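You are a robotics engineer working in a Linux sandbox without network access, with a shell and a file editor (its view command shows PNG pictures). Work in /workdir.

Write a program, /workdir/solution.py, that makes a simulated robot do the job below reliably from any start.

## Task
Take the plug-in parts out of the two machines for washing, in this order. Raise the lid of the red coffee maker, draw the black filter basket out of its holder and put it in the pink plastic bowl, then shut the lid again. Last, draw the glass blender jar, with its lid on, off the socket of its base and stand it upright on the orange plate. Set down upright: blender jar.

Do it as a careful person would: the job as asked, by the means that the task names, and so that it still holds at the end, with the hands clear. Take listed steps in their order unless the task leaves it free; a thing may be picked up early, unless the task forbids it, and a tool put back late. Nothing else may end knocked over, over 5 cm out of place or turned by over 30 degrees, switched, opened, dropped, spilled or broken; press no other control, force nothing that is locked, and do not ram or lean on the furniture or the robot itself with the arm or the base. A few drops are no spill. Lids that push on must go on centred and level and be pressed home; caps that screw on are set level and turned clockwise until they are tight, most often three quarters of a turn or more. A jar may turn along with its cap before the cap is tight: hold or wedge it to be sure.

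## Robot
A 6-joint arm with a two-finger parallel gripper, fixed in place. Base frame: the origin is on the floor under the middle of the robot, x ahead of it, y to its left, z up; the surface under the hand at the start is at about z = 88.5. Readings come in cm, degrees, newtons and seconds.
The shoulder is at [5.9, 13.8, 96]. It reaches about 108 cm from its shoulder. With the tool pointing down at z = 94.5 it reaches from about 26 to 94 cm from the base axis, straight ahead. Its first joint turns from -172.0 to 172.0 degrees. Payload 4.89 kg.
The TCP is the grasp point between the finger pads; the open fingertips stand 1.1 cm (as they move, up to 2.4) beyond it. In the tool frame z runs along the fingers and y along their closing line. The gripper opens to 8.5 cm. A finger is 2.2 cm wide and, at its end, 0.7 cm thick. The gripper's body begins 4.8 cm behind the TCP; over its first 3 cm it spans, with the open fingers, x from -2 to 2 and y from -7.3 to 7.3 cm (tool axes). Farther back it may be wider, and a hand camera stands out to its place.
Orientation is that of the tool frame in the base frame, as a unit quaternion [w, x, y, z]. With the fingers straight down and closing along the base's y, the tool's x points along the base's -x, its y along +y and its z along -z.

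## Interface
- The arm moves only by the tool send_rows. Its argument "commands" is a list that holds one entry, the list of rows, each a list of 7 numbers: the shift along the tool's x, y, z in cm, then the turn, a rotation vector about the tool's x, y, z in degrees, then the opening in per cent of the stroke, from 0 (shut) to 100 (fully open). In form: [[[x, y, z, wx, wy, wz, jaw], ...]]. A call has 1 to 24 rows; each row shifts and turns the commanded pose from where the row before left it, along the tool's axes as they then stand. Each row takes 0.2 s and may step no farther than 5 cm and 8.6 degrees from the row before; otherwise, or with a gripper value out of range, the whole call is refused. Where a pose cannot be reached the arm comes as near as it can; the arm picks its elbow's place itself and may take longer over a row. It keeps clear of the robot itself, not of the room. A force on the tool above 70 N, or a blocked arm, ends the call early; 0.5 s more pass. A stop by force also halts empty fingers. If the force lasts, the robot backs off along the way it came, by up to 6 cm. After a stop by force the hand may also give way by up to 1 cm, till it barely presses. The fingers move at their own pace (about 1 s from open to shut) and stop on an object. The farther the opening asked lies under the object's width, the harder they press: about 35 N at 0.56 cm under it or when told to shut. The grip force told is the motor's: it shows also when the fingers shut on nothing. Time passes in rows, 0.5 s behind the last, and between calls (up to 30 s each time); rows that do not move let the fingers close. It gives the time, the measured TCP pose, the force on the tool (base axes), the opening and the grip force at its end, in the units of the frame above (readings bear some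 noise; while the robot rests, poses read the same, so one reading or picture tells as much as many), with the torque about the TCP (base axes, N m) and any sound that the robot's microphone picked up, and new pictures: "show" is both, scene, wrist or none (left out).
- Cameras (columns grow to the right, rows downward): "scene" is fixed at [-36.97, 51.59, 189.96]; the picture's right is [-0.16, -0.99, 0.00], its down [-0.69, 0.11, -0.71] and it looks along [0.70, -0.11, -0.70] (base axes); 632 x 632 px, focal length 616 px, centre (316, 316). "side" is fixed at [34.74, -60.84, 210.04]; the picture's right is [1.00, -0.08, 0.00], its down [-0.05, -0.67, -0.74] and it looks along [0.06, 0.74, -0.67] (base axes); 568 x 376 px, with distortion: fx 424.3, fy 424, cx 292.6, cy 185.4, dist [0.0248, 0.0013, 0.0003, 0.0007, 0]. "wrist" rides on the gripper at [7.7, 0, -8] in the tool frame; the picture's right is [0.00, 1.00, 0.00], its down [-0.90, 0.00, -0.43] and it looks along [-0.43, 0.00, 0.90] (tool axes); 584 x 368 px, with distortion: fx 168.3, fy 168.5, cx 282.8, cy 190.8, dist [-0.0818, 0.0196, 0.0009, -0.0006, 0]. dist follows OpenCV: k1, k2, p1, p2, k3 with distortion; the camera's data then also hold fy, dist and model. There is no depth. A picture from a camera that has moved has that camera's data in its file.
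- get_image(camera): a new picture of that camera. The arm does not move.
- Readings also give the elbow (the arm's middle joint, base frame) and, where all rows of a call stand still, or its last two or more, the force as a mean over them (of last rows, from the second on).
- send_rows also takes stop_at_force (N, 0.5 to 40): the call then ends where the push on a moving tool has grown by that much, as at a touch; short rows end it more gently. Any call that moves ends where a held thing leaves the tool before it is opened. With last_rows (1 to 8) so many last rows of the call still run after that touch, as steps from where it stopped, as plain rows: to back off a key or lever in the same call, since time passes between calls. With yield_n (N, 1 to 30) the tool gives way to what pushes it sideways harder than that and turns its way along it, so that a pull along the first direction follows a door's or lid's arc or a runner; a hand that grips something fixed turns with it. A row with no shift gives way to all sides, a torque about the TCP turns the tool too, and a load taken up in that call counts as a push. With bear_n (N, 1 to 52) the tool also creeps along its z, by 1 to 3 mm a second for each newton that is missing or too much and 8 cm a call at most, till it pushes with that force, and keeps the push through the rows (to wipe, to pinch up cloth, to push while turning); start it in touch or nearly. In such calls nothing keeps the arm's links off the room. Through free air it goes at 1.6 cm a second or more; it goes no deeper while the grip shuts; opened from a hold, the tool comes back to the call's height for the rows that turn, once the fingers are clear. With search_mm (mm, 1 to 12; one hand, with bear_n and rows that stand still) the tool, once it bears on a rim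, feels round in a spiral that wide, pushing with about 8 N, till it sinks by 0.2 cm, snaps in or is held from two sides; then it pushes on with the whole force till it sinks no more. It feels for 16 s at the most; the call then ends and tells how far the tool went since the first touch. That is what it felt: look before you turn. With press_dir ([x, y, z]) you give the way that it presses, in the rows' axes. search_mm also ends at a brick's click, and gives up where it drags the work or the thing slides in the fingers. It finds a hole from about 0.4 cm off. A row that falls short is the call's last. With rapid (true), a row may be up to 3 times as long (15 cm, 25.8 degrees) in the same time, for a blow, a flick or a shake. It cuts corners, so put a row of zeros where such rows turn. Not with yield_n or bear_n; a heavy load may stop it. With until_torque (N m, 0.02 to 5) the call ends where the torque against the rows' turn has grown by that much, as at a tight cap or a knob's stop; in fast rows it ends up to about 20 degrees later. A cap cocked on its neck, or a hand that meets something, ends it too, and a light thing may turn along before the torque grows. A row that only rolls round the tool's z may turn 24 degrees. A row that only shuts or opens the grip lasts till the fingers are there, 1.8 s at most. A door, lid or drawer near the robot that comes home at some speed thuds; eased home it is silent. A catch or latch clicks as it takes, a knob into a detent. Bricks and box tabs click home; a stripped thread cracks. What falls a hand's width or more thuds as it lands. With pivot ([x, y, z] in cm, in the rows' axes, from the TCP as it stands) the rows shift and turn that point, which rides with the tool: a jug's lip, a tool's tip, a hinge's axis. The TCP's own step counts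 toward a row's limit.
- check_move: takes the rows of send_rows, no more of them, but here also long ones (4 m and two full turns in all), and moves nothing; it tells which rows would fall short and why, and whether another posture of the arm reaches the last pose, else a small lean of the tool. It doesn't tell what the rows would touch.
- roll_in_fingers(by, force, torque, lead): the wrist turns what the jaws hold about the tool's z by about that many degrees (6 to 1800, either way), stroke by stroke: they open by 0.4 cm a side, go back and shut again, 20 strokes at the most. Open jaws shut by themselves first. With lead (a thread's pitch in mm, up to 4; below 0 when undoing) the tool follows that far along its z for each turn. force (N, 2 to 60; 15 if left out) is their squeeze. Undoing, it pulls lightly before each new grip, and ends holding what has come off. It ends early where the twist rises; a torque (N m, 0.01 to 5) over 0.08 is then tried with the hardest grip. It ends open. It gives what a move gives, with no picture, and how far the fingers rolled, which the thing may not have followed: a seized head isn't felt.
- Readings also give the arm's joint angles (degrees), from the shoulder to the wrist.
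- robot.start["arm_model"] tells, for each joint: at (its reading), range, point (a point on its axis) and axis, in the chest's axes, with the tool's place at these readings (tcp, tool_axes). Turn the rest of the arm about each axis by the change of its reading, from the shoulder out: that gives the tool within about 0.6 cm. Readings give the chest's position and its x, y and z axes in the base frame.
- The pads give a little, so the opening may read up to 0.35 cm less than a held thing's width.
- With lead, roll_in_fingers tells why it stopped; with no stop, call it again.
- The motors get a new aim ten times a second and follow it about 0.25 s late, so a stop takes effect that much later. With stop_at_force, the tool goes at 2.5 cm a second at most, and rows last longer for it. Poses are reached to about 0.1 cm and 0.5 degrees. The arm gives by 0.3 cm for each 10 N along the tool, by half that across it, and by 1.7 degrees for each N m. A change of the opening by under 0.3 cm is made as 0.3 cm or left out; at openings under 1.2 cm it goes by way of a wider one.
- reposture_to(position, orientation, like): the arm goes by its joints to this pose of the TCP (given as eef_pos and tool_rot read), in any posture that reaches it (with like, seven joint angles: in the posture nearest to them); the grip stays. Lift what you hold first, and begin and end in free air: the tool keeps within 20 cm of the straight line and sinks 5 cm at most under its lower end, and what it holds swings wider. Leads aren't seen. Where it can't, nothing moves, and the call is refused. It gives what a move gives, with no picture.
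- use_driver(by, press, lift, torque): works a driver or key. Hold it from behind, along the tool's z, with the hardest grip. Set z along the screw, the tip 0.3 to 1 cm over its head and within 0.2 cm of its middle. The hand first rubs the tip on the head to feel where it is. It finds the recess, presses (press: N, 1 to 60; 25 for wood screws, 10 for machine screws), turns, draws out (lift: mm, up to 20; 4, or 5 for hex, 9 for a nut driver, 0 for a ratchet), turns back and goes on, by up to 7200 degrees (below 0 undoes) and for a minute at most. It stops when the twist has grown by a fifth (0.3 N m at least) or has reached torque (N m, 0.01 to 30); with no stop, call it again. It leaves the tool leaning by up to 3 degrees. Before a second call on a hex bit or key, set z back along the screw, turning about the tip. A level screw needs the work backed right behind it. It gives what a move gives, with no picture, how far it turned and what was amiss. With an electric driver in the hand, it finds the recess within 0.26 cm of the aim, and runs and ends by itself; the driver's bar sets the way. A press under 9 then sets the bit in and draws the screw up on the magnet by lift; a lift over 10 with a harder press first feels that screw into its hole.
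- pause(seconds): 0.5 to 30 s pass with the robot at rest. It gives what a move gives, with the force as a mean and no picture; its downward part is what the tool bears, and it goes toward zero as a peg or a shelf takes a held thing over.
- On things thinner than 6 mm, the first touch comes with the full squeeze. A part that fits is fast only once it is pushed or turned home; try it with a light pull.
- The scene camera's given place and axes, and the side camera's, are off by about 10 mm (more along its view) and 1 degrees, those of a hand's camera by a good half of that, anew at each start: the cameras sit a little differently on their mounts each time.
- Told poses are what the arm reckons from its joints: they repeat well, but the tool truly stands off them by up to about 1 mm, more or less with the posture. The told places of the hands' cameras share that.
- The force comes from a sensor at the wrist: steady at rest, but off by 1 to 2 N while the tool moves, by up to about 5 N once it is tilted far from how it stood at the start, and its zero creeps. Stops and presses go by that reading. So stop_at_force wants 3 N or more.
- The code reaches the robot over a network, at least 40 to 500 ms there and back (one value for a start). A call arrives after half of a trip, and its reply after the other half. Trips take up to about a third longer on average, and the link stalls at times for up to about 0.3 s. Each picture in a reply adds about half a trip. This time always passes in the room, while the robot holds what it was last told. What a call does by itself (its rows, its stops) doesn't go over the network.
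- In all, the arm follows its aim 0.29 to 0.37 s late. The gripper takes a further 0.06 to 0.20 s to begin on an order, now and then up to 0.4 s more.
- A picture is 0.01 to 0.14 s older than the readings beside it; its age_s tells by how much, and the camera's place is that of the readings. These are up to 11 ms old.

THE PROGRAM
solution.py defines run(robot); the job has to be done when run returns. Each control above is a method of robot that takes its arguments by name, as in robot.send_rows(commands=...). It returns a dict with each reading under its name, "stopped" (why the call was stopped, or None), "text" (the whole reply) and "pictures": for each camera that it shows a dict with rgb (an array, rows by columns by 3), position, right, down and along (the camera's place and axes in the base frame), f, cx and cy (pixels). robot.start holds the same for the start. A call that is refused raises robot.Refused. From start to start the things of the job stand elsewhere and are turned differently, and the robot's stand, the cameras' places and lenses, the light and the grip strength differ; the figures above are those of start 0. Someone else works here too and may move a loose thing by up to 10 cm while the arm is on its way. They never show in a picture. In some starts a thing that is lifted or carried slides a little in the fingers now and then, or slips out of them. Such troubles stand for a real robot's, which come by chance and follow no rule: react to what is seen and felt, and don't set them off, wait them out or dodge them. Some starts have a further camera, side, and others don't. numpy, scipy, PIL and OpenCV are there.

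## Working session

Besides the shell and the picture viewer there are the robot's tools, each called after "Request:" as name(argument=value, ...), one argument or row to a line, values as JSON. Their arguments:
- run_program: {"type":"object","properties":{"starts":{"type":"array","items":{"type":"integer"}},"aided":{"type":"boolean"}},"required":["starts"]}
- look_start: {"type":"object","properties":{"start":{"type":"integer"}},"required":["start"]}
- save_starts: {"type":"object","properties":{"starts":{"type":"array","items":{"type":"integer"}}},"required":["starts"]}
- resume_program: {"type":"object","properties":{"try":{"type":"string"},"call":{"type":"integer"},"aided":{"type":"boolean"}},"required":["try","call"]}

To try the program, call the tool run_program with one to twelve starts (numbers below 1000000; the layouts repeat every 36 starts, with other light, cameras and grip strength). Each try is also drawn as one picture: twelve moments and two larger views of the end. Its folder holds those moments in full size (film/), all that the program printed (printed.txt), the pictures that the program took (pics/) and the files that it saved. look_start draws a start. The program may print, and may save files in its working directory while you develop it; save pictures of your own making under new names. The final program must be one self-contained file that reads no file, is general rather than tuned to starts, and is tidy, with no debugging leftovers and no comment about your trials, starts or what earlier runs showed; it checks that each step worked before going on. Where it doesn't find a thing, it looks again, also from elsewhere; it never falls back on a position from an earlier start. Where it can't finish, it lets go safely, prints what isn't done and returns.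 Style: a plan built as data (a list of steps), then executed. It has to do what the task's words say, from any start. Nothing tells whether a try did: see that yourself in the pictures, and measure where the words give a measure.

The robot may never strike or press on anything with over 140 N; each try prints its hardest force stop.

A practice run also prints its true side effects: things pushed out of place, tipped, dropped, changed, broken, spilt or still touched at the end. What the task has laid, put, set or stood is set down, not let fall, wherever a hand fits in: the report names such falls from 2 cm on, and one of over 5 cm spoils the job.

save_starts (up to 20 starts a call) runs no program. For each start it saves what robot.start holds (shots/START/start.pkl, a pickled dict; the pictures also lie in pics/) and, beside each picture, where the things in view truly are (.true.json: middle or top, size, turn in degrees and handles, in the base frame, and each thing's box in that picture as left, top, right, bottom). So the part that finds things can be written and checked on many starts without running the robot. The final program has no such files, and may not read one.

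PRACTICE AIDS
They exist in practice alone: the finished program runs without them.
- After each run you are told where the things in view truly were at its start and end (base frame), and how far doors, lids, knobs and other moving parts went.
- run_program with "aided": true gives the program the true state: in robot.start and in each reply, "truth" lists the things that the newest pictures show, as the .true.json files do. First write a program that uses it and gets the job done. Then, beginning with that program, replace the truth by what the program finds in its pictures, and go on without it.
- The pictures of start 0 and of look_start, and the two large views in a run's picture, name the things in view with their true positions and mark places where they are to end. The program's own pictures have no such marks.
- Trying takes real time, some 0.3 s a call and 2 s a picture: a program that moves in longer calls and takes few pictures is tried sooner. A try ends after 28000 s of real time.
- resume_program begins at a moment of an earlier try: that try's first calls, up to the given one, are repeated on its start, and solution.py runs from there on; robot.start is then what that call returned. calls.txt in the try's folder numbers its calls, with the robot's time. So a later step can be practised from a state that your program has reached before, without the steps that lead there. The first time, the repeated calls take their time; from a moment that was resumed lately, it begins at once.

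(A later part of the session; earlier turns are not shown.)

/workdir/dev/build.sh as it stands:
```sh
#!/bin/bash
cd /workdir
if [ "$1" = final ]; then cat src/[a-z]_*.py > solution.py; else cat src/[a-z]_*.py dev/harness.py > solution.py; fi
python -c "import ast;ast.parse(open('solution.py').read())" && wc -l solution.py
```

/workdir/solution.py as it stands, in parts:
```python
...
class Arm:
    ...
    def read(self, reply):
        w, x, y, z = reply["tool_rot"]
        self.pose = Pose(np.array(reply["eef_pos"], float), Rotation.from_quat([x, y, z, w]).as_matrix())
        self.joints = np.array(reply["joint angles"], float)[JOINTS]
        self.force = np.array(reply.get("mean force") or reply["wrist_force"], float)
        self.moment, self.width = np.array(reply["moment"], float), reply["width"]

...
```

Request:
run_program(
  starts=[45,47,48,38],
)

```text
start 45: the program ran to its end; ended at 264 s after 115 calls; force stops 0; side effects: none; picture: runs/027_start45/film.png
truly, at the start (base frame, cm): coffee maker lid middle [44.1, -69.9, 120.2], turned to 8.8 degrees (shut 0.0, open 82.0); filter basket middle [41.7, -67.9, 113.0], turned -129.0 degrees; plastic bowl middle [14.4, -53.2, 91.8], turned 160.0 degrees; blender jar middle [81.8, -36.2, 113.8], turned 63.0 degrees; plastic plate middle [33.9, -21.8, 89.5], turned 138.0 degrees; microwave door middle [83.4, 4.7, 102.5], turned to 0.0 degrees (shut 0.0, open 95.0)
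truly, at the end (base frame, cm): coffee maker lid middle [44.0, -69.7, 118.7], turned to -0.0 degrees (shut 0.0, open 82.0); filter basket middle [14.4, -53.2, 94.1], turned 131.0 degrees; plastic bowl middle [14.4, -53.2, 91.8], turned 160.0 degrees; blender jar middle [35.4, -22.1, 101.0], turned 23.0 degrees; plastic plate middle [33.9, -21.8, 89.5], turned 138.0 degrees; blender lid middle [33.6, -22.8, 113.6], turned -157.0 degrees; coffee carafe middle [42.3, -64.7, 99.6], turned 77.0 degrees; blender rotor middle [33.7, -22.8, 92.7], turned to 0.0 degrees (shut 0.0, open 360.0); coffee maker switch middle [36.4, -60.7, 90.3], slid to -0.0 (shut 0.0, open 0.3); moka pot top middle [62.5, -55.2, 102.9], turned -75.0 degrees; coffee maker middle [43.3, -69.2, 103.3], turned -128.0 degrees
truly, parts that move: coffee maker lid turns from 0 (shut) to 82 (open) degrees: 8.8 at the start, -0 to 80.3 on the way, -0 at the end; microwave door turns from 0 (shut) to 95 (open) degrees: 0 at the start, 0 to 0 on the way, 0 at the end; microwave power dial turns from 0 (shut) to 140 (open) degrees: 0 at the start, 0 to 0 on the way, 0 at the end; microwave time dial turns from 0 (shut) to 240 (open) degrees: -0 at the start, -0 to -0 on the way, -0 at the end; corner cupboard right door turns from 0 (shut) to 100 (open) degrees: 0 at the start, 0 to 0 on the way, 0 at the end; blender dial turns from 0 (shut) to 120 (open) degrees: 0 at the start, 0 to 0 on the way, 0 at the end; blender rotor turns from 0 (shut) to 360 (open) degrees: 0 at the start, 0 to 0 on the way, 0 at the end; microwave start button slides from 0 (shut) to 3 (open) mm: -0 at the start, -0 to -0 on the way, -0 at the end
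Done: find the machines, the bowl and the plate
Done: measure the coffee maker
Done: raise the coffee maker's lid
bowl belief 0
Done: put the filter basket in the bowl
Done: shut the coffee maker's lid
plate belief -45
Done: stand the blender jar on the plate

start 47: the program ran to its end; ended at 283 s after 115 calls; force stops 0; side effects: none; picture: runs/027_start47/film.png
truly, at the start (base frame, cm): coffee maker lid middle [85.6, -23.2, 120.2], turned to 8.8 degrees (shut 0.0, open 82.0); filter basket middle [82.5, -23.5, 113.0], turned -84.0 degrees; plastic bowl middle [48.0, -23.6, 91.8], turned 4.0 degrees; blender jar middle [88.4, 27.3, 113.8], turned 108.0 degrees; plastic plate middle [42.9, 7.4, 89.5], turned -73.0 degrees; crockery cupboard middle door middle [53.1, -13.7, 178.5], turned to 70.0 degrees (shut 0.0, open 100.0)
truly, at the end (base frame, cm): coffee maker lid middle [85.3, -23.1, 118.7], turned to -0.0 degrees (shut 0.0, open 82.0); filter basket middle [48.0, -23.7, 94.1], turned -83.0 degrees; plastic bowl middle [48.0, -23.6, 91.8], turned 3.0 degrees; blender jar middle [44.0, 8.8, 101.0], turned 74.0 degrees; plastic plate middle [42.9, 7.4, 89.5], turned -73.0 degrees; blender lid middle [43.5, 7.0, 113.6], turned -106.0 degrees; blender rotor middle [43.5, 7.0, 92.7], turned to 0.0 degrees (shut 0.0, open 360.0); coffee carafe middle [80.5, -20.9, 99.6], turned 122.0 degrees; coffee maker switch middle [73.5, -22.2, 90.3], slid to -0.0 (shut 0.0, open 0.3); moka pot top middle [88.2, 0.2, 102.9], turned -30.0 degrees; coffee maker middle [84.5, -23.3, 103.3], turned -83.0 degrees
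truly, parts that move: coffee maker lid turns from 0 (shut) to 82 (open) degrees: 8.8 at the start, -0 to 78.7 on the way, -0 at the end; crockery cupboard middle door turns from 0 (shut) to 100 (open) degrees: 70 at the start, 70 to 70 on the way, 70 at the end; coffee maker switch slides from 0 (shut) to 3 (open) mm: -0 at the start, -0 to -0 on the way, -0 at the end; blender dial turns from 0 (shut) to 120 (open) degrees: 0 at the start, 0 to 0 on the way, 0 at the end; microwave power dial turns from 0 (shut) to 140 (open) degrees: 0 at the start, 0 to 0 on the way, 0 at the end; microwave door turns from 0 (shut) to 95 (open) degrees: 0 at the start, 0 to 0 on the way, 0 at the end; microwave time dial turns from 0 (shut) to 240 (open) degrees: -0 at the start, -0 to -0 on the way, -0 at the end; corner cupboard right door turns from 0 (shut) to 100 (open) degrees: 0 at the start, 0 to 0 on the way, 0 at the end
Done: find the machines, the bowl and the plate
Done: measure the coffee maker
Done: raise the coffee maker's lid
bowl belief 0
Done: put the filter basket in the bowl
Done: shut the coffee maker's lid
plate belief 0
Done: stand the blender jar on the plate

start 48: the program ran to its end; ended at 247 s after 115 calls; force stops 0; side effects: none; picture: runs/027_start48/film.png
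truly, at the start (base frame, cm): coffee maker lid middle [85.6, -18.2, 120.2], turned to 8.8 degrees (shut 0.0, open 82.0); filter basket middle [82.5, -18.5, 113.0], turned -84.0 degrees; plastic bowl middle [49.9, -28.2, 91.8], turned -14.0 degrees; blender jar middle [88.4, 32.3, 113.8], turned 108.0 degrees; plastic plate middle [58.3, 20.9, 89.5], turned -172.0 degrees; crockery cupboard middle door middle [53.1, -8.7, 178.5], turned to 70.0 degrees (shut 0.0, open 100.0)
truly, at the end (base frame, cm): coffee maker lid middle [85.5, -18.2, 118.7], turned to -0.0 degrees (shut 0.0, open 82.0); filter basket middle [49.8, -28.2, 94.1], turned -83.0 degrees; plastic bowl middle [49.9, -28.2, 91.8], turned -14.0 degrees; blender jar middle [58.9, 22.9, 101.0], turned 85.0 degrees; plastic plate middle [58.3, 20.9, 89.5], turned -172.0 degrees; blender lid middle [58.7, 21.1, 113.6], turned -95.0 degrees; blender rotor middle [58.7, 21.1, 92.7], turned to 0.0 degrees (shut 0.0, open 360.0); coffee carafe middle [80.8, -15.7, 99.6], turned 121.0 degrees; moka pot top middle [88.2, 5.2, 102.9], turned -30.0 degrees; coffee maker switch middle [73.8, -17.0, 90.3], slid to -0.0 (shut 0.0, open 0.3); moka pot middle [86.5, 6.2, 92.5], turned -30.0 degrees; coffee maker middle [84.7, -18.3, 103.3], turned -84.0 degrees; strainer middle [99.5, 2.1, 119.7], turned -90.0 degrees; blender dial middle [81.8, 28.2, 94.9], turned to 0.0 degrees (shut 0.0, open 120.0)
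truly, parts that move: coffee maker lid turns from 0 (shut) to 82 (open) degrees: 8.8 at the start, -0 to 78.8 on the way, -0 at the end; crockery cupboard middle door turns from 0 (shut) to 100 (open) degrees: 70 at the start, 70 to 70 on the way, 70 at the end; microwave power dial turns from 0 (shut) to 140 (open) degrees: 0 at the start, 0 to 0 on the way, 0 at the end; microwave time dial turns from 0 (shut) to 240 (open) degrees: -0 at the start, -0 to -0 on the way, -0 at the end; microwave start button slides from 0 (shut) to 3 (open) mm: -0 at the start, -0 to -0 on the way, -0 at the end; microwave stop button slides from 0 (shut) to 3 (open) mm: -0 at the start, -0 to -0 on the way, -0 at the end; blender dial turns from 0 (shut) to 120 (open) degrees: 0 at the start, 0 to 0 on the way, 0 at the end; microwave door turns from 0 (shut) to 95 (open) degrees: 0 at the start, 0 to 0 on the way, 0 at the end
Done: find the machines, the bowl and the plate
Done: measure the coffee maker
Done: raise the coffee maker's lid
bowl belief 180
Done: put the filter basket in the bowl
Done: shut the coffee maker's lid
plate belief 180
Done: stand the blender jar on the plate

start 38: the program ran to its end; ended at 272 s after 123 calls; force stops 0; side effects: none; picture: runs/027_start38/film.png
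truly, at the start (base frame, cm): coffee maker lid middle [73.4, 47.7, 120.2], turned to 8.8 degrees (shut 0.0, open 82.0); filter basket middle [71.4, 45.2, 113.0], turned -39.0 degrees; plastic bowl middle [39.5, 13.2, 91.8], turned -20.0 degrees; blender jar middle [39.7, 85.3, 113.8], turned 153.0 degrees; plastic plate middle [18.7, 41.5, 89.5], turned -45.0 degrees
truly, at the end (base frame, cm): coffee maker lid middle [73.2, 47.6, 118.7], turned to -0.0 degrees (shut 0.0, open 82.0); filter basket middle [39.5, 13.1, 94.1], turned 2.0 degrees; plastic bowl middle [39.5, 13.2, 91.8], turned -20.0 degrees; blender jar middle [17.8, 43.5, 101.0], turned 133.0 degrees; plastic plate middle [18.7, 41.5, 89.5], turned -45.0 degrees; blender lid middle [19.1, 42.1, 113.6], turned -47.0 degrees; blender rotor middle [19.1, 42.1, 92.7], turned to 0.0 degrees (shut 0.0, open 360.0); coffee carafe middle [68.2, 45.9, 99.6], turned 167.0 degrees; moka pot top middle [58.7, 66.1, 102.9], turned 15.0 degrees; coffee maker switch middle [64.2, 40.0, 90.3], slid to -0.0 (shut 0.0, open 0.3); moka pot middle [56.8, 65.5, 92.5], turned 15.0 degrees
truly, parts that move: coffee maker lid turns from 0 (shut) to 82 (open) degrees: 8.8 at the start, -0 to 78.5 on the way, -0 at the end; coffee maker switch slides from 0 (shut) to 3 (open) mm: -0 at the start, -0 to -0 on the way, -0 at the end; squeezer arm turns from 0 (shut) to 130 (open) degrees: 0 at the start, 0 to 0 on the way, 0 at the end; cutlery chest upper drawer slides from 0 (shut) to 380 (open) mm: 0 at the start, 0 to 0 on the way, 0 at the end; microwave power dial turns from 0 (shut) to 140 (open) degrees: 0 at the start, 0 to 0 on the way, 0 at the end; microwave time dial turns from 0 (shut) to 240 (open)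 degrees: -0 at the start, -0 to -0 on the way, -0 at the end; blender rotor turns from 0 (shut) to 360 (open) degrees: 0 at the start, 0 to 0 on the way, 0 at the end; blender dial turns from 0 (shut) to 120 (open) degrees: 0 at the start, 0 to 0 on the way, 0 at the end
Done: find the machines, the bowl and the plate
Done: measure the coffee maker
Done: raise the coffee maker's lid
bowl belief 135
Done: put the filter basket in the bowl
Done: shut the coffee maker's lid
plate belief 45
Done: stand the blender jar on the plate
```

```bash
cd /workdir; dev/build.sh final; cp solution.py dev/final_v27.py; awk 'length>120' solution.py | wc -l; grep -n -i "truth\|debug\|trial\|pickle\|open(\|start [0-9]\|earlier\|practice" solution.py; python -m pyflakes solution.py 2>&1 | head; python - <<'EOF'
import ast,re
s=open('/workdir/solution.py').read(); t=ast.parse(s)
names=set()
for n in ast.walk(t):
    if isinstance(n,(ast.FunctionDef,ast.ClassDef)): names.add(n.name)
for n in t.body:
    if isinstance(n,ast.Assign):
        for x in ast.walk(n.targets[0]):
            if isinstance(x,ast.Name): names.add(x.id)
print('used once only:',[n for n in names if len(re.findall(r'\b'+n+r'\b',s))<2])
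EOF
grep -n "^ *#" solution.py
```

```text
1165 solution.py
0
python3.13: No module named pyflakes
used once only: ['run']
23:# ---------------------------------------------------------------- geometry
70:# ---------------------------------------------------------------- pictures
187:# ---------------------------------------------------------------- shapes of the things
203:# A cue pairs points just inside and just outside an edge of a round thing. Each point is
204:# (radius, angle from the side that faces the camera, height); 90 degrees is the silhouette.
386:# ---------------------------------------------------------------- the arm
581:# ---------------------------------------------------------------- finding the things
688:# ---------------------------------------------------------------- the coffee maker's lid
791:# ---------------------------------------------------------------- the filter basket
906:# ---------------------------------------------------------------- the blender jar
908:# The jar is too heavy to be pinched by its handle. Both fingers go through the handle, one above
909:# the other, and spread: the jar then hangs on the upper finger and leans against the lower one.
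1115:# ---------------------------------------------------------------- the plan
```

Request:
run_program(
  starts=[64,65,66,67,68,69,70,71,74,75,81,92],
)

```text
start 64: the program ran to its end; ended at 248 s after 107 calls; force stops 0; side effects: none; picture: runs/028_start64/film.png
truly, at the start (base frame, cm): coffee maker lid middle [80.6, -13.2, 120.2], turned to 8.8 degrees (shut 0.0, open 82.0); filter basket middle [77.5, -13.5, 113.0], turned -84.0 degrees; plastic bowl middle [44.6, -7.4, 91.8], turned 140.0 degrees; blender jar middle [83.4, 37.3, 113.8], turned 108.0 degrees; plastic plate middle [55.0, 33.9, 89.5], turned -14.0 degrees; moka pot top middle [83.2, 10.2, 102.9], turned -30.0 degrees; moka pot middle [81.5, 11.2, 92.5], turned -30.0 degrees; coffee carafe middle [75.8, -10.8, 99.6], turned 121.0 degrees; blender dial middle [76.8, 33.2, 94.9], turned to 0.0 degrees (shut 0.0, open 120.0); coffee maker switch middle [68.8, -12.0, 90.3], slid to -0.0 (shut 0.0, open 0.3); blender rotor middle [84.0, 35.5, 105.5], turned to 0.0 degrees (shut 0.0, open 360.0); coffee maker middle [79.7, -13.3, 103.3], turned -84.0 degrees; strainer middle [94.5, 7.1, 119.7], turned -90.0 degrees; blender base middle [84.0, 35.5, 95.8], turned -72.0 degrees; strainer middle [94.6, 22.1, 119.1], turned -90.0 degrees; blender lid middle [84.0, 35.5, 126.4], turned -72.0 degrees
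truly, at the end (base frame, cm): coffee maker lid middle [80.4, -13.1, 118.7], turned to -0.0 degrees (shut 0.0, open 82.0); filter basket middle [44.7, -7.3, 94.1], turned -43.0 degrees; plastic bowl middle [44.6, -7.4, 91.8], turned 140.0 degrees; blender jar middle [54.7, 35.4, 101.0], turned 115.0 degrees; plastic plate middle [55.0, 33.9, 89.5], turned -14.0 degrees; blender lid middle [55.5, 33.7, 113.6], turned -65.0 degrees; moka pot top middle [83.2, 10.2, 102.9], turned -30.0 degrees; blender rotor middle [55.5, 33.7, 92.7], turned to 0.0 degrees (shut 0.0, open 360.0); coffee carafe middle [75.7, -10.8, 99.6], turned 122.0 degrees; moka pot middle [81.5, 11.2, 92.5], turned -30.0 degrees; blender dial middle [76.8, 33.2, 94.9], turned to 0.0 degrees (shut 0.0, open 120.0); strainer middle [94.5, 7.1, 119.7], turned -90.0 degrees; strainer middle [94.6, 22.1, 119.1], turned -90.0 degrees; coffee maker switch middle [68.7, -12.1, 90.3], slid to -0.0 (shut 0.0, open 0.3); microwave power dial middle [67.5, 50.1, 106.3], turned to 0.0 degrees (shut 0.0, open 140.0); coffee maker middle [79.6, -13.2, 103.3], turned -83.0 degrees
truly, parts that move: coffee maker lid turns from 0 (shut) to 82 (open) degrees: 8.8 at the start, -0 to 79.1 on the way, -0 at the end; blender dial turns from 0 (shut) to 120 (open) degrees: 0 at the start, 0 to 0 on the way, 0 at the end; coffee maker switch slides from 0 (shut) to 3 (open) mm: -0 at the start, -0 to -0 on the way, -0 at the end; blender rotor turns from 0 (shut) to 360 (open) degrees: 0 at the start, 0 to 0 on the way, 0 at the end; microwave power dial turns from 0 (shut) to 140 (open) degrees: 0 at the start, 0 to 0 on the way, 0 at the end; microwave time dial turns from 0 (shut) to 240 (open) degrees: -0 at the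 start, -0 to -0 on the way, -0 at the end; squeezer arm turns from 0 (shut) to 130 (open) degrees: 0 at the start, 0 to 0 on the way, 0 at the end; sandwich maker lid turns from 0 (shut) to 100 (open) degrees: -0 at the start, -0 to -0 on the way, -0 at the end
Done: find the machines, the bowl and the plate
Done: measure the coffee maker
Done: raise the coffee maker's lid
Done: put the filter basket in the bowl
Done: shut the coffee maker's lid
Done: stand the blender jar on the plate

start 65: the program ran to its end; ended at 287 s after 132 calls; force stops 0; side effects: none; picture: runs/028_start65/film.png
truly, at the start (base frame, cm): coffee maker lid middle [80.6, -23.2, 120.2], turned to 8.8 degrees (shut 0.0, open 82.0); filter basket middle [77.5, -23.5, 113.0], turned -84.0 degrees; plastic bowl middle [36.5, -32.5, 91.8], turned 168.0 degrees; blender jar middle [83.4, 27.3, 113.8], turned 108.0 degrees; plastic plate middle [44.7, 1.1, 89.5], turned 31.0 degrees; coffee cup middle [73.8, 17.8, 158.8], turned -99.0 degrees; crockery cupboard middle door middle [48.1, -13.7, 178.5], turned to 70.0 degrees (shut 0.0, open 100.0)
truly, at the end (base frame, cm): coffee maker lid middle [80.4, -23.2, 118.7], turned to -0.0 degrees (shut 0.0, open 82.0); filter basket middle [36.6, -32.6, 94.1], turned -83.0 degrees; plastic bowl middle [36.5, -32.5, 91.8], turned 168.0 degrees; blender jar middle [46.2, 2.6, 101.0], turned 57.0 degrees; plastic plate middle [44.7, 1.1, 89.5], turned 31.0 degrees; blender lid middle [45.4, 1.1, 113.6], turned -123.0 degrees; coffee carafe middle [75.7, -20.8, 99.6], turned 122.0 degrees; blender rotor middle [45.2, 1.1, 92.7], turned to 0.3 degrees (shut 0.0, open 360.0); coffee maker switch middle [68.7,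 -22.1, 90.3], slid to -0.0 (shut 0.0, open 0.3); coffee maker middle [79.6, -23.3, 103.3], turned -83.0 degrees; moka pot top middle [83.2, 0.2, 102.9], turned -30.0 degrees
truly, parts that move: coffee maker lid turns from 0 (shut) to 82 (open) degrees: 8.8 at the start, -0 to 79.1 on the way, -0 at the end; crockery cupboard middle door turns from 0 (shut) to 100 (open) degrees: 70 at the start, 70 to 70 on the way, 70 at the end; microwave power dial turns from 0 (shut) to 140 (open) degrees: 0 at the start, 0 to 0 on the way, 0 at the end; microwave time dial turns from 0 (shut) to 240 (open) degrees: -0 at the start, -0 to -0 on the way, -0 at the end; blender rotor turns from 0 (shut) to 360 (open) degrees: 0 at the start, 0 to 0.3 on the way, 0.3 at the end; blender dial turns from 0 (shut) to 120 (open) degrees: 0 at the start, 0 to 0 on the way, 0 at the end; microwave start button slides from 0 (shut) to 3 (open) mm: -0 at the start, -0 to -0 on the way, -0 at the end; microwave door turns from 0 (shut) to 95 (open) degrees: 0 at the start, 0 to 0 on the way, 0 at the end
Done: find the machines, the bowl and the plate
Done: measure the coffee maker
Done: raise the coffee maker's lid
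Done: put the filter basket in the bowl
Done: shut the coffee maker's lid
Done: stand the blender jar on the plate

start 66: the program ran to its end; ended at 239 s after 107 calls; force stops 0; side effects: none; picture: runs/028_start66/film.png
truly, at the start (base frame, cm): coffee maker lid middle [85.6, -18.2, 120.2], turned to 8.8 degrees (shut 0.0, open 82.0); filter basket middle [82.5, -18.5, 113.0], turned -84.0 degrees; plastic bowl middle [56.9, -25.8, 91.8], turned 122.0 degrees; blender jar middle [88.4, 32.3, 113.8], turned 108.0 degrees; plastic plate middle [58.3, 20.3, 89.5], turned -42.0 degrees; crockery cupboard middle door middle [53.1, -8.7, 178.5], turned to 70.0 degrees (shut 0.0, open 100.0)
truly, at the end (base frame, cm): coffee maker lid middle [85.5, -18.2, 118.7], turned to -0.0 degrees (shut 0.0, open 82.0); filter basket middle [56.8, -25.7, 94.1], turned -83.0 degrees; plastic bowl middle [56.8, -25.7, 91.8], turned 122.0 degrees; blender jar middle [58.4, 22.3, 101.0], turned 110.0 degrees; plastic plate middle [58.3, 20.3, 89.5], turned -42.0 degrees; blender lid middle [59.0, 20.6, 113.6], turned -70.0 degrees; blender rotor middle [59.0, 20.6, 92.7], turned to 0.0 degrees (shut 0.0, open 360.0); coffee carafe middle [80.7, -15.8, 99.6], turned 121.0 degrees; moka pot top middle [88.2, 5.2, 102.9], turned -30.0 degrees; coffee maker switch middle [73.7, -17.1, 90.3], slid to -0.0 (shut 0.0, open 0.3); moka pot middle [86.5, 6.2, 92.5], turned -30.0 degrees; coffee maker middle [84.6, -18.3, 103.3], turned -84.0 degrees; strainer middle [99.5, 2.1, 119.7], turned -90.0 degrees; blender dial middle [81.8, 28.2, 94.9], turned to 0.0 degrees (shut 0.0, open 120.0)
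truly, parts that move: coffee maker lid turns from 0 (shut) to 82 (open) degrees: 8.8 at the start, -0 to 79.4 on the way, -0 at the end; crockery cupboard middle door turns from 0 (shut) to 100 (open) degrees: 70 at the start, 70 to 70 on the way, 70 at the end; microwave power dial turns from 0 (shut) to 140 (open) degrees: 0 at the start, 0 to 0 on the way, 0 at the end; microwave time dial turns from 0 (shut) to 240 (open) degrees: -0 at the start, -0 to -0 on the way, -0 at the end; blender dial turns from 0 (shut) to 120 (open) degrees: 0 at the start, 0 to 0 on the way, 0 at the end; blender rotor turns from 0 (shut) to 360 (open) degrees: 0 at the start, 0 to 0 on the way, 0 at the end; microwave door turns from 0 (shut) to 95 (open) degrees: 0 at the start, 0 to 0 on the way, 0 at the end; coffee maker switch slides from 0 (shut) to 3 (open) mm: -0 at the start, -0 to -0 on the way, -0 at the end
Done: find the machines, the bowl and the plate
Done: measure the coffee maker
Done: raise the coffee maker's lid
Done: put the filter basket in the bowl
Done: shut the coffee maker's lid
Done: stand the blender jar on the plate

start 67: the program ran to its end; ended at 248 s after 107 calls; force stops 0; side effects: none; picture: runs/028_start67/film.png
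truly, at the start (base frame, cm): coffee maker lid middle [80.6, -23.2, 120.2], turned to 8.8 degrees (shut 0.0, open 82.0); filter basket middle [77.5, -23.5, 113.0], turned -84.0 degrees; plastic bowl middle [50.7, -43.2, 91.8], turned 52.0 degrees; blender jar middle [83.4, 27.3, 113.8], turned 108.0 degrees; plastic plate middle [51.8, 21.7, 89.5], turned -75.0 degrees; coffee cup middle [73.8, 17.8, 158.8], turned -99.0 degrees; crockery cupboard middle door middle [48.1, -13.7, 178.5], turned to 70.0 degrees (shut 0.0, open 100.0); coffee cup middle [73.6, 33.9, 158.8], turned -110.0 degrees
truly, at the end (base frame, cm): coffee maker lid middle [80.4, -23.1, 118.7], turned to -0.0 degrees (shut 0.0, open 82.0); filter basket middle [50.5, -43.2, 94.1], turned -83.0 degrees; plastic bowl middle [50.7, -43.2, 91.8], turned 52.0 degrees; blender jar middle [52.0, 23.6, 101.0], turned 99.0 degrees; plastic plate middle [51.8, 21.7, 89.5], turned -75.0 degrees; blender lid middle [52.3, 21.8, 113.6], turned -81.0 degrees; moka pot top middle [83.2, 0.2, 102.9], turned -30.0 degrees; blender rotor middle [52.3, 21.7, 92.7], turned to 0.0 degrees (shut 0.0, open 360.0); coffee carafe middle [75.7, -20.8, 99.6], turned 122.0 degrees; blender dial middle [76.8, 23.2, 94.9], turned to 0.0 degrees (shut 0.0, open 120.0); moka pot middle [81.5, 1.2, 92.5], turned -30.0 degrees; strainer middle [94.5, -2.9, 119.7], turned -90.0 degrees; strainer middle [94.6, 12.1, 119.1], turned -90.0 degrees; microwave power dial middle [67.5, 40.1, 106.3], turned to 0.0 degrees (shut 0.0, open 140.0); coffee maker switch middle [68.6, -22.1, 90.3], slid to -0.0 (shut 0.0, open 0.3); microwave time dial middle [67.5, 40.1, 100.0], turned to -0.0 degrees (shut 0.0, open 240.0)
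truly, parts that move: coffee maker lid turns from 0 (shut) to 82 (open) degrees: 8.8 at the start, -0 to 79.3 on the way, -0 at the end; crockery cupboard middle door turns from 0 (shut) to 100 (open) degrees: 70 at the start, 70 to 70 on the way, 70 at the end; microwave power dial turns from 0 (shut) to 140 (open) degrees: 0 at the start, 0 to 0 on the way, 0 at the end; microwave time dial turns from 0 (shut) to 240 (open) degrees: -0 at the start, -0 to -0 on the way, -0 at the end; blender rotor turns from 0 (shut) to 360 (open) degrees: 0 at the start, 0 to 0 on the way, 0 at the end; blender dial turns from 0 (shut) to 120 (open) degrees: 0 at the start, 0 to 0 on the way, 0 at the end; microwave start button slides from 0 (shut) to 3 (open) mm: -0 at the start, -0 to -0 on the way, -0 at the end; microwave stop button slides from 0 (shut) to 3 (open) mm: -0 at the start, -0 to -0 on the way, -0 at the end
Done: find the machines, the bowl and the plate
Done: measure the coffee maker
Done: raise the coffee maker's lid
Done: put the filter basket in the bowl
Done: shut the coffee maker's lid
Done: stand the blender jar on the plate

start 68: the program ran to its end; ended at 246 s after 109 calls; force stops 0; side effects: none; picture: runs/028_start68/film.png
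truly, at the start (base frame, cm): coffee maker lid middle [80.6, -18.2, 120.2], turned to 8.8 degrees (shut 0.0, open 82.0); filter basket middle [77.5, -18.5, 113.0], turned -84.0 degrees; plastic bowl middle [44.2, -14.1, 91.8], turned 82.0 degrees; blender jar middle [83.4, 32.3, 113.8], turned 108.0 degrees; plastic plate middle [43.8, 29.5, 89.5], turned -56.0 degrees; crockery cupboard middle door middle [48.1, -8.7, 178.5], turned to 70.0 degrees (shut 0.0, open 100.0)
truly, at the end (base frame, cm): coffee maker lid middle [80.4, -18.2, 118.7], turned to -0.0 degrees (shut 0.0, open 82.0); filter basket middle [44.2, -14.1, 94.1], turned -63.0 degrees; plastic bowl middle [44.2, -14.1, 91.8], turned 82.0 degrees; blender jar middle [43.7, 31.0, 101.0], turned 103.0 degrees; plastic plate middle [43.8, 29.5, 89.5], turned -56.0 degrees; blender lid middle [44.2, 29.1, 113.6], turned -77.0 degrees; blender rotor middle [44.2, 29.2, 92.7], turned to 0.0 degrees (shut 0.0, open 360.0); moka pot top middle [83.2, 5.2, 102.9], turned -30.0 degrees; microwave power dial middle [67.5, 45.1, 106.3], turned to 0.0 degrees (shut 0.0, open 140.0); blender dial middle [76.8, 28.2, 94.9], turned to 0.0 degrees (shut 0.0, open 120.0); microwave time dial middle [67.5, 45.1, 100.0], turned to -0.0 degrees (shut 0.0, open 240.0); moka pot middle [81.5, 6.2, 92.5], turned -30.0 degrees; strainer middle [94.6, 17.1, 119.1], turned -90.0 degrees; coffee carafe middle [75.6, -15.9, 99.6], turned 122.0 degrees; strainer middle [94.5, 2.1, 119.7], turned -90.0 degrees; microwave start button middle [69.3, 43.9, 93.7], slid to -0.0 (shut 0.0, open 0.3)
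truly, parts that move: coffee maker lid turns from 0 (shut) to 82 (open) degrees: 8.8 at the start, -0 to 79.9 on the way, -0 at the end; crockery cupboard middle door turns from 0 (shut) to 100 (open) degrees: 70 at the start, 70 to 70 on the way, 70 at the end; coffee maker switch slides from 0 (shut) to 3 (open) mm: -0 at the start, -0 to -0 on the way, -0 at the end; microwave power dial turns from 0 (shut) to 140 (open) degrees: 0 at the start, 0 to 0 on the way, 0 at the end; microwave time dial turns from 0 (shut) to 240 (open) degrees: -0 at the start, -0 to -0 on the way, -0 at the end; microwave door turns from 0 (shut) to 95 (open) degrees: 0 at the start, 0 to 0 on the way, 0 at the end; blender dial turns from 0 (shut) to 120 (open) degrees: 0 at the start, 0 to 0 on the way, 0 at the end; blender rotor turns from 0 (shut) to 360 (open) degrees: 0 at the start, 0 to 0 on the way, 0 at the end
Done: find the machines, the bowl and the plate
Done: measure the coffee maker
Done: raise the coffee maker's lid
Done: put the filter basket in the bowl
Done: shut the coffee maker's lid
Done: stand the blender jar on the plate

start 69: the program ran to its end; ended at 234 s after 109 calls; force stops 0; side effects: none; picture: runs/028_start69/film.png
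truly, at the start (base frame, cm): coffee maker lid middle [80.6, -18.2, 120.2], turned to 8.8 degrees (shut 0.0, open 82.0); filter basket middle [77.5, -18.5, 113.0], turned -84.0 degrees; plastic bowl middle [37.1, -11.8, 91.8], turned 97.0 degrees; blender jar middle [83.4, 32.3, 113.8], turned 108.0 degrees; plastic plate middle [43.8, 26.2, 89.5], turned 81.0 degrees; moka pot top middle [83.2, 5.2, 102.9], turned -30.0 degrees; moka pot middle [81.5, 6.2, 92.5], turned -30.0 degrees; coffee carafe middle [75.8, -15.8, 99.6], turned 121.0 degrees; blender dial middle [76.8, 28.2, 94.9], turned to 0.0 degrees (shut 0.0, open 120.0); coffee maker switch middle [68.8, -17.0, 90.3], slid to -0.0 (shut 0.0, open 0.3); coffee maker middle [79.7, -18.3, 103.3], turned -84.0 degrees; strainer middle [94.5, 2.1, 119.7], turned -90.0 degrees; blender base middle [84.0, 30.5, 95.8], turned -72.0 degrees; strainer middle [94.6, 17.1, 119.1], turned -90.0 degrees; blender lid middle [84.0, 30.5, 126.4], turned -72.0 degrees; microwave power dial middle [67.5, 45.1, 106.3], turned to 0.0 degrees (shut 0.0, open 140.0)
truly, at the end (base frame, cm): coffee maker lid middle [80.4, -18.2, 118.7], turned to -0.0 degrees (shut 0.0, open 82.0); filter basket middle [37.0, -11.9, 94.1], turned -44.0 degrees; plastic bowl middle [37.1, -11.8, 91.8], turned 97.0 degrees; blender jar middle [44.0, 27.9, 101.0], turned 95.0 degrees; plastic plate middle [43.8, 26.2, 89.5], turned 81.0 degrees; blender lid middle [44.2, 26.0, 113.6], turned -85.0 degrees; blender rotor middle [44.2, 26.0, 92.7], turned to 0.0 degrees (shut 0.0, open 360.0); moka pot top middle [83.2, 5.2, 102.9], turned -30.0 degrees; blender dial middle [76.8, 28.2, 94.9], turned to 0.0 degrees (shut 0.0, open 120.0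); microwave power dial middle [67.5, 45.1, 106.3], turned to 0.0 degrees (shut 0.0, open 140.0); moka pot middle [81.5, 6.2, 92.5], turned -30.0 degrees; coffee carafe middle [75.7, -15.8, 99.6], turned 122.0 degrees; strainer middle [94.6, 17.1, 119.1], turned -90.0 degrees; strainer middle [94.5, 2.1, 119.7], turned -90.0 degrees; microwave time dial middle [67.5, 45.1, 100.0], turned to -0.0 degrees (shut 0.0, open 240.0); coffee maker switch middle [68.7, -17.1, 90.3], slid to -0.0 (shut 0.0, open 0.3)
truly, parts that move: coffee maker lid turns from 0 (shut) to 82 (open) degrees: 8.8 at the start, -0 to 79.1 on the way, -0 at the end; blender dial turns from 0 (shut) to 120 (open) degrees: 0 at the start, 0 to 0 on the way, 0 at the end; coffee maker switch slides from 0 (shut) to 3 (open) mm: -0 at the start, -0 to -0 on the way, -0 at the end; microwave power dial turns from 0 (shut) to 140 (open) degrees: 0 at the start, 0 to 0 on the way, 0 at the end; microwave time dial turns from 0 (shut) to 240 (open) degrees: -0 at the start, -0 to -0 on the way, -0 at the end; microwave door turns from 0 (shut) to 95 (open) degrees: 0 at the start, 0 to 0 on the way, 0 at the end; microwave start button slides from 0 (shut) to 3 (open) mm: -0 at the start, -0 to -0 on the way, -0 at the end; microwave stop button slides from 0 (shut) to 3 (open) mm: -0 at the start, -0 to -0 on the way, -0 at the end
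Done: find the machines, the bowl and the plate
Done: measure the coffee maker
Done: raise the coffee maker's lid
Done: put the filter basket in the bowl
Done: shut the coffee maker's lid
Done: stand the blender jar on the plate

start 70: the program ran to its end; ended at 264 s after 121 calls; force stops 0; side effects: none; picture: runs/028_start70/film.png
truly, at the start (base frame, cm): coffee maker lid middle [80.6, -13.2, 120.2], turned to 8.8 degrees (shut 0.0, open 82.0); filter basket middle [77.5, -13.5, 113.0], turned -84.0 degrees; plastic bowl middle [38.8, -23.5, 91.8], turned -118.0 degrees; blender jar middle [83.4, 37.3, 113.8], turned 108.0 degrees; plastic plate middle [55.9, 26.3, 89.5], turned 122.0 degrees; crockery cupboard middle door middle [48.1, -3.7, 178.5], turned to 70.0 degrees (shut 0.0, open 100.0); crockery cupboard right door middle [46.2, -49.4, 178.5], turned to 81.0 degrees (shut 0.0, open 100.0)
truly, at the end (base frame, cm): coffee maker lid middle [80.4, -13.1, 118.7], turned to -0.0 degrees (shut 0.0, open 82.0); filter basket middle [38.7, -23.4, 94.1], turned -62.0 degrees; plastic bowl middle [38.7, -23.4, 91.8], turned -118.0 degrees; blender jar middle [55.6, 27.7, 101.0], turned 113.0 degrees; plastic plate middle [55.9, 26.3, 89.5], turned 122.0 degrees; blender lid middle [56.3, 25.8, 113.6], turned -67.0 degrees; moka pot top middle [83.2, 10.2, 102.9], turned -30.0 degrees; coffee carafe middle [75.6, -10.8, 99.6], turned 122.0 degrees; blender rotor middle [56.3, 26.0, 92.7], turned to 0.0 degrees (shut 0.0, open 360.0); coffee maker switch middle [68.6, -12.2, 90.3], slid to -0.0 (shut 0.0, open 0.3); strainer middle [94.5, 7.1, 119.7], turned -90.0 degrees; moka pot middle [81.5, 11.2, 92.5], turned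 -30.0 degrees; coffee maker middle [79.5, -13.2, 103.3], turned -83.0 degrees; strainer middle [94.6, 22.1, 119.1], turned -90.0 degrees; blender dial middle [76.8, 33.2, 94.9], turned to 0.0 degrees (shut 0.0, open 120.0)
truly, parts that move: coffee maker lid turns from 0 (shut) to 82 (open) degrees: 8.8 at the start, -0 to 78.7 on the way, -0 at the end; crockery cupboard middle door turns from 0 (shut) to 100 (open) degrees: 70 at the start, 70 to 70 on the way, 70 at the end; crockery cupboard right door turns from 0 (shut) to 100 (open) degrees: 81 at the start, 81 to 81 on the way, 81 at the end; squeezer arm turns from 0 (shut) to 130 (open) degrees: 0 at the start, 0 to 0 on the way, 0 at the end; microwave power dial turns from 0 (shut) to 140 (open) degrees: 0 at the start, 0 to 0 on the way, 0 at the end; microwave time dial turns from 0 (shut) to 240 (open) degrees: -0 at the start, -0 to -0 on the way, -0 at the end; blender dial turns from 0 (shut) to 120 (open) degrees: 0 at the start, 0 to 0 on the way, 0 at the end; blender rotor turns from 0 (shut) to 360 (open) degrees: 0 at the start, 0 to 0 on the way, 0 at the end
Done: find the machines, the bowl and the plate
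Done: measure the coffee maker
Done: raise the coffee maker's lid
put the filter basket in the bowl: what was held has left the fingers
Done: put the filter basket in the bowl
Done: shut the coffee maker's lid
Done: stand the blender jar on the plate

start 71: the program ran to its end; ended at 250 s after 109 calls; force stops 0; side effects: none; picture: runs/028_start71/film.png
truly, at the start (base frame, cm): coffee maker lid middle [85.6, -13.2, 120.2], turned to 8.8 degrees (shut 0.0, open 82.0); filter basket middle [82.5, -13.5, 113.0], turned -84.0 degrees; plastic bowl middle [45.4, -28.6, 91.8], turned 157.0 degrees; blender jar middle [88.4, 37.3, 113.8], turned 108.0 degrees; plastic plate middle [55.9, 22.0, 89.5], turned -73.0 degrees; crockery cupboard middle door middle [53.1, -3.7, 178.5], turned to 70.0 degrees (shut 0.0, open 100.0); crockery cupboard right door middle [51.2, -49.4, 178.5], turned to 81.0 degrees (shut 0.0, open 100.0)
truly, at the end (base frame, cm): coffee maker lid middle [85.4, -13.2, 118.7], turned to -0.0 degrees (shut 0.0, open 82.0); filter basket middle [45.2, -28.6, 94.1], turned -83.0 degrees; plastic bowl middle [45.3, -28.6, 91.8], turned 157.0 degrees; blender jar middle [55.7, 23.5, 101.0], turned 104.0 degrees; plastic plate middle [55.9, 22.0, 89.5], turned -73.0 degrees; blender lid middle [56.1, 21.6, 113.6], turned -76.0 degrees; blender rotor middle [56.1, 21.7, 92.7], turned to 0.0 degrees (shut 0.0, open 360.0); coffee carafe middle [80.7, -10.9, 99.6], turned 122.0 degrees; moka pot top middle [88.2, 10.2, 102.9], turned -30.0 degrees; coffee maker switch middle [73.6, -12.2, 90.3], slid to -0.0 (shut 0.0, open 0.3); coffee maker middle [84.6, -13.3, 103.3], turned -83.0 degrees; moka pot middle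 [86.5, 11.2, 92.5], turned -30.0 degrees; strainer middle [99.5, 7.1, 119.7], turned -90.0 degrees
truly, parts that move: coffee maker lid turns from 0 (shut) to 82 (open) degrees: 8.8 at the start, -0 to 78.2 on the way, -0 at the end; crockery cupboard middle door turns from 0 (shut) to 100 (open) degrees: 70 at the start, 70 to 70 on the way, 70 at the end; crockery cupboard right door turns from 0 (shut) to 100 (open) degrees: 81 at the start, 81 to 81 on the way, 81 at the end; microwave power dial turns from 0 (shut) to 140 (open) degrees: 0 at the start, 0 to 0 on the way, 0 at the end; coffee maker switch slides from 0 (shut) to 3 (open) mm: -0 at the start, -0 to -0 on the way, -0 at the end; squeezer arm turns from 0 (shut) to 130 (open) degrees: 0 at the start, 0 to 0 on the way, 0 at the end; sandwich maker lid turns from 0 (shut) to 100 (open) degrees: -0 at the start, -0 to -0 on the way, -0 at the end; cutlery chest upper drawer slides from 0 (shut) to 380 (open) mm: 0 at the start, 0 to 0 on the way, 0 at the end
Done: find the machines, the bowl and the plate
Done: measure the coffee maker
Done: raise the coffee maker's lid
Done: put the filter basket in the bowl
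Done: shut the coffee maker's lid
Done: stand the blender jar on the plate

start 74: the program ran to its end; ended at 5 s after 4 calls; force stops 0; side effects: none; picture: runs/028_start74/film.png
truly, at the start (base frame, cm): coffee maker lid middle [73.4, 47.7, 120.2], turned to 8.8 degrees (shut 0.0, open 82.0); filter basket middle [71.4, 45.2, 113.0], turned -39.0 degrees; plastic bowl middle [39.5, 13.2, 91.8], turned -20.0 degrees; blender jar middle [39.7, 85.3, 113.8], turned 153.0 degrees; plastic plate middle [18.7, 41.5, 89.5], turned -45.0 degrees
truly, at the end (base frame, cm): coffee maker lid middle [73.4, 47.7, 120.2], turned to 8.8 degrees (shut 0.0, open 82.0); filter basket middle [71.4, 45.2, 113.0], turned -39.0 degrees; plastic bowl middle [39.5, 13.2, 91.8], turned -20.0 degrees; blender jar middle [39.7, 85.3, 113.8], turned 153.0 degrees; plastic plate middle [18.7, 41.5, 89.5], turned -45.0 degrees
truly, parts that move: coffee maker lid turns from 0 (shut) to 82 (open) degrees: 8.8 at the start, 8.8 to 8.8 on the way, 8.8 at the end
find the machines, the bowl and the plate: the arm fell short of its goal
find the machines, the bowl and the plate: the arm fell short of its goal
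Not done: find the machines, the bowl and the plate; measure the coffee maker; raise the coffee maker's lid; put the filter basket in the bowl; shut the coffee maker's lid; stand the blender jar on the plate

start 75: the program ran to its end; ended at 6 s after 4 calls; force stops 0; side effects: none; picture: runs/028_start75/film.png
truly, at the start (base frame, cm): coffee maker lid middle [77.0, 44.1, 120.2], turned to 8.8 degrees (shut 0.0, open 82.0); filter basket middle [74.9, 41.7, 113.0], turned -39.0 degrees; plastic bowl middle [54.0, 11.0, 91.8], turned -103.0 degrees; blender jar middle [43.3, 81.8, 113.8], turned 153.0 degrees; plastic plate middle [21.6, 55.2, 89.5], turned -5.0 degrees; crockery cupboard middle door middle [47.2, 27.8, 178.5], turned to 70.0 degrees (shut 0.0, open 100.0); coffee cup middle [43.1, 68.3, 158.8], turned -54.0 degrees
truly, at the end (base frame, cm): coffee maker lid middle [77.0, 44.1, 120.2], turned to 8.8 degrees (shut 0.0, open 82.0); filter basket middle [74.9, 41.7, 113.0], turned -39.0 degrees; plastic bowl middle [54.0, 11.0, 91.8], turned -103.0 degrees; blender jar middle [43.3, 81.8, 113.8], turned 153.0 degrees; plastic plate middle [21.6, 55.2, 89.5], turned -5.0 degrees
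truly, parts that move: coffee maker lid turns from 0 (shut) to 82 (open) degrees: 8.8 at the start, 8.8 to 8.8 on the way, 8.8 at the end; crockery cupboard middle door turns from 0 (shut) to 100 (open) degrees: 70 at the start, 70 to 70 on the way, 70 at the end
find the machines, the bowl and the plate: the arm fell short of its goal
find the machines, the bowl and the plate: the arm fell short of its goal
Not done: find the machines, the bowl and the plate; measure the coffee maker; raise the coffee maker's lid; put the filter basket in the bowl; shut the coffee maker's lid; stand the blender jar on the plate

start 81: the program ran to its end; ended at 274 s after 121 calls; force stops 0; side effects: none; picture: runs/028_start81/film.png
truly, at the start (base frame, cm): coffee maker lid middle [44.1, -69.9, 120.2], turned to 8.8 degrees (shut 0.0, open 82.0); filter basket middle [41.7, -67.9, 113.0], turned -129.0 degrees; plastic bowl middle [14.4, -53.2, 91.8], turned 160.0 degrees; blender jar middle [81.8, -36.2, 113.8], turned 63.0 degrees; plastic plate middle [33.9, -21.8, 89.5], turned 138.0 degrees; microwave door middle [83.4, 4.7, 102.5], turned to 0.0 degrees (shut 0.0, open 95.0)
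truly, at the end (base frame, cm): coffee maker lid middle [43.9, -69.7, 118.7], turned to -0.0 degrees (shut 0.0, open 82.0); filter basket middle [14.5, -53.2, 94.1], turned 123.0 degrees; plastic bowl middle [14.5, -53.2, 91.8], turned 160.0 degrees; blender jar middle [36.0, -21.7, 101.0], turned 24.0 degrees; plastic plate middle [33.9, -21.8, 89.5], turned 138.0 degrees; blender lid middle [34.3, -22.5, 113.6], turned -156.0 degrees; coffee carafe middle [42.2, -64.7, 99.6], turned 77.0 degrees; blender rotor middle [34.3, -22.5, 92.7], turned to 0.0 degrees (shut 0.0, open 360.0); coffee maker switch middle [36.3, -60.7, 90.3], slid to -0.0 (shut 0.0, open 0.3); moka pot top middle [62.5, -55.2, 102.9], turned -75.0 degrees; coffee maker middle [43.3, -69.1, 103.3], turned -128.0 degrees
truly, parts that move: coffee maker lid turns from 0 (shut) to 82 (open) degrees: 8.8 at the start, -0 to 79.5 on the way, -0 at the end; microwave door turns from 0 (shut) to 95 (open) degrees: 0 at the start, 0 to 0 on the way, 0 at the end; microwave power dial turns from 0 (shut) to 140 (open) degrees: 0 at the start, 0 to 0 on the way, 0 at the end; microwave time dial turns from 0 (shut) to 240 (open) degrees: -0 at the start, -0 to -0 on the way, -0 at the end; corner cupboard right door turns from 0 (shut) to 100 (open) degrees: 0 at the start, 0 to 0 on the way, 0 at the end; blender dial turns from 0 (shut) to 120 (open) degrees: 0 at the start, 0 to 0 on the way, 0 at the end; blender rotor turns from 0 (shut) to 360 (open) degrees: 0 at the start, 0 to 0 on the way, 0 at the end; microwave start button slides from 0 (shut) to 3 (open) mm: -0 at the start, -0 to -0 on the way, -0 at the end
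Done: find the machines, the bowl and the plate
Done: measure the coffee maker
Done: raise the coffee maker's lid
put the filter basket in the bowl: what was held has left the fingers
Done: put the filter basket in the bowl
Done: shut the coffee maker's lid
Done: stand the blender jar on the plate

start 92: the program ran to its end; ended at 286 s after 116 calls; force stops 0; side effects: none; picture: runs/028_start92/film.png
truly, at the start (base frame, cm): coffee maker lid middle [47.7, -66.3, 120.2], turned to 8.8 degrees (shut 0.0, open 82.0); filter basket middle [45.2, -64.3, 113.0], turned -129.0 degrees; plastic bowl middle [19.0, -50.0, 91.8], turned -114.0 degrees; blender jar middle [85.4, -32.6, 113.8], turned 63.0 degrees; plastic plate middle [56.1, -19.3, 89.5], turned 153.0 degrees; crockery cupboard middle door middle [31.4, -36.6, 178.5], turned to 70.0 degrees (shut 0.0, open 100.0); coffee cup middle [71.9, -32.5, 158.8], turned -144.0 degrees
truly, at the end (base frame, cm): coffee maker lid middle [47.6, -66.1, 118.7], turned to -0.0 degrees (shut 0.0, open 82.0); filter basket middle [19.1, -50.1, 94.1], turned 152.0 degrees; plastic bowl middle [19.1, -50.0, 91.8], turned -115.0 degrees; blender jar middle [57.1, -17.8, 101.0], turned 57.0 degrees; plastic plate middle [56.1, -19.3, 89.5], turned 153.0 degrees; blender lid middle [56.1, -19.4, 113.6], turned -123.0 degrees; moka pot top middle [66.1, -51.6, 102.9], turned -75.0 degrees; blender rotor middle [56.1, -19.4, 92.7], turned to 0.0 degrees (shut 0.0, open 360.0); coffee carafe middle [45.8, -61.1, 99.6], turned 77.0 degrees; coffee maker switch middle [39.9, -57.1, 90.3], slid to -0.0 (shut 0.0, open 0.3); moka pot middle [65.6, -49.7, 92.5], turned -75.0 degrees; strainer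 middle [71.9, -61.8, 119.7], turned -135.0 degrees; coffee maker middle [46.9, -65.6, 103.3], turned -128.0 degrees; blender dial middle [77.8, -30.8, 94.9], turned to 0.0 degrees (shut 0.0, open 120.0); strainer middle [82.5, -51.2, 119.1], turned -135.0 degrees; side plate middle [63.3, -54.0, 156.1], turned -45.0 degrees
truly, parts that move: coffee maker lid turns from 0 (shut) to 82 (open) degrees: 8.8 at the start, -0 to 79.3 on the way, -0 at the end; crockery cupboard middle door turns from 0 (shut) to 100 (open) degrees: 70 at the start, 70 to 70 on the way, 70 at the end; microwave power dial turns from 0 (shut) to 140 (open) degrees: 0 at the start, 0 to 0 on the way, 0 at the end; microwave time dial turns from 0 (shut) to 240 (open) degrees: -0 at the start, -0 to -0 on the way, -0 at the end; microwave door turns from 0 (shut) to 95 (open) degrees: 0 at the start, 0 to 0 on the way, 0 at the end; microwave start button slides from 0 (shut) to 3 (open) mm: -0 at the start, -0 to -0 on the way, -0 at the end; blender dial turns from 0 (shut) to 120 (open) degrees: 0 at the start, 0 to 0 on the way, 0 at the end; blender rotor turns from 0 (shut) to 360 (open) degrees: 0 at the start, 0 to 0 on the way, 0 at the end
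Done: find the machines, the bowl and the plate
Done: measure the coffee maker
Done: raise the coffee maker's lid
Done: put the filter basket in the bowl
Done: shut the coffee maker's lid
Done: stand the blender jar on the plate
```

```bash
cd /workdir; for s in 74 75; do ls runs/028_start$s; cat runs/028_start$s/calls.txt | cut -c1-600; done; head -8 runs/027_start38/trace.txt | cut -c1-250; head -5 runs/028_start65/calls.txt | cut -c1-300
```

```text
calls.txt
film
film.png
pics
printed.txt
solution.py
1 2.1 s send_rows
2 3.0 s send_rows
3 3.9 s send_rows
4 4.8 s send_rows
calls.txt
film
film.png
pics
printed.txt
solution.py
1 2.2 s send_rows
2 3.4 s send_rows
3 4.5 s send_rows
4 5.6 s send_rows
1 2s move<survey p[48.43 -1.69 119.99] F[0.5 -0.4 -0.9] M[0.06 0.07 0.01] w8.53 q[-21 -11 92 80 90 -21]   
2 4s move<survey p[53.84 -1.89 122.03] F[-0.8 1.1 -1.4] M[-0.15 -0.22 -0.05] w8.53 q[-25 -22 111 121 77 -19]   
3 6s move<look<survey p[45.84 -33.42 132.94] F[-1.2 3.6 -0.6] M[-0.28 -0.13 -0.22] w8.53 q[-66 -23 114 152 66 -12]   
4 7s look<survey p[45.85 -33.4 132.91] F[-1.04 3.62 -0.8] M[-0.3 -0.13 -0.25] w8.53 q[-66 -23 114 152 66 -12]   
5 10s move<look<survey p[58.02 -0.06 133.07] F[-0.3 0.8 0.2] M[-0.06 -0.01 -0.01] w8.53 q[-26 -23 113 151 67 -12]   
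6 11s look<survey p[58.02 -0.09 133.08] F[-0.42 0.79 0.33] M[-0.06 0.01 -0.01] w8.53 q[-26 -23 113 151 67 -12]   
7 14s move<look<survey p[45.82 33.4 132.98] F[-1.1 -1.9 0.8] M[0.0 -0.01 0.17] w8.53 q[14 -23 114 152 66 -12]   
8 14s look<survey p[45.81 33.4 132.99] F[-1.08 -1.98 0.71] M[0.01 -0.04 0.15] w8.53 q[14 -23 114 152 66 -12]   
1 2.1 s send_rows
2 4.1 s send_rows
3 6.1 s send_rows
4 7.0 s send_rows
5 9.8 s send_rows
```

Request:
save_starts(
  starts=[74,75],
)

```text
shots/74: start.pkl, pics/000_scene.true.json, pics/000_wrist.true.json, pics/000_side.true.json
shots/75: start.pkl, pics/000_scene.true.json, pics/000_wrist.true.json, pics/000_side.true.json
```

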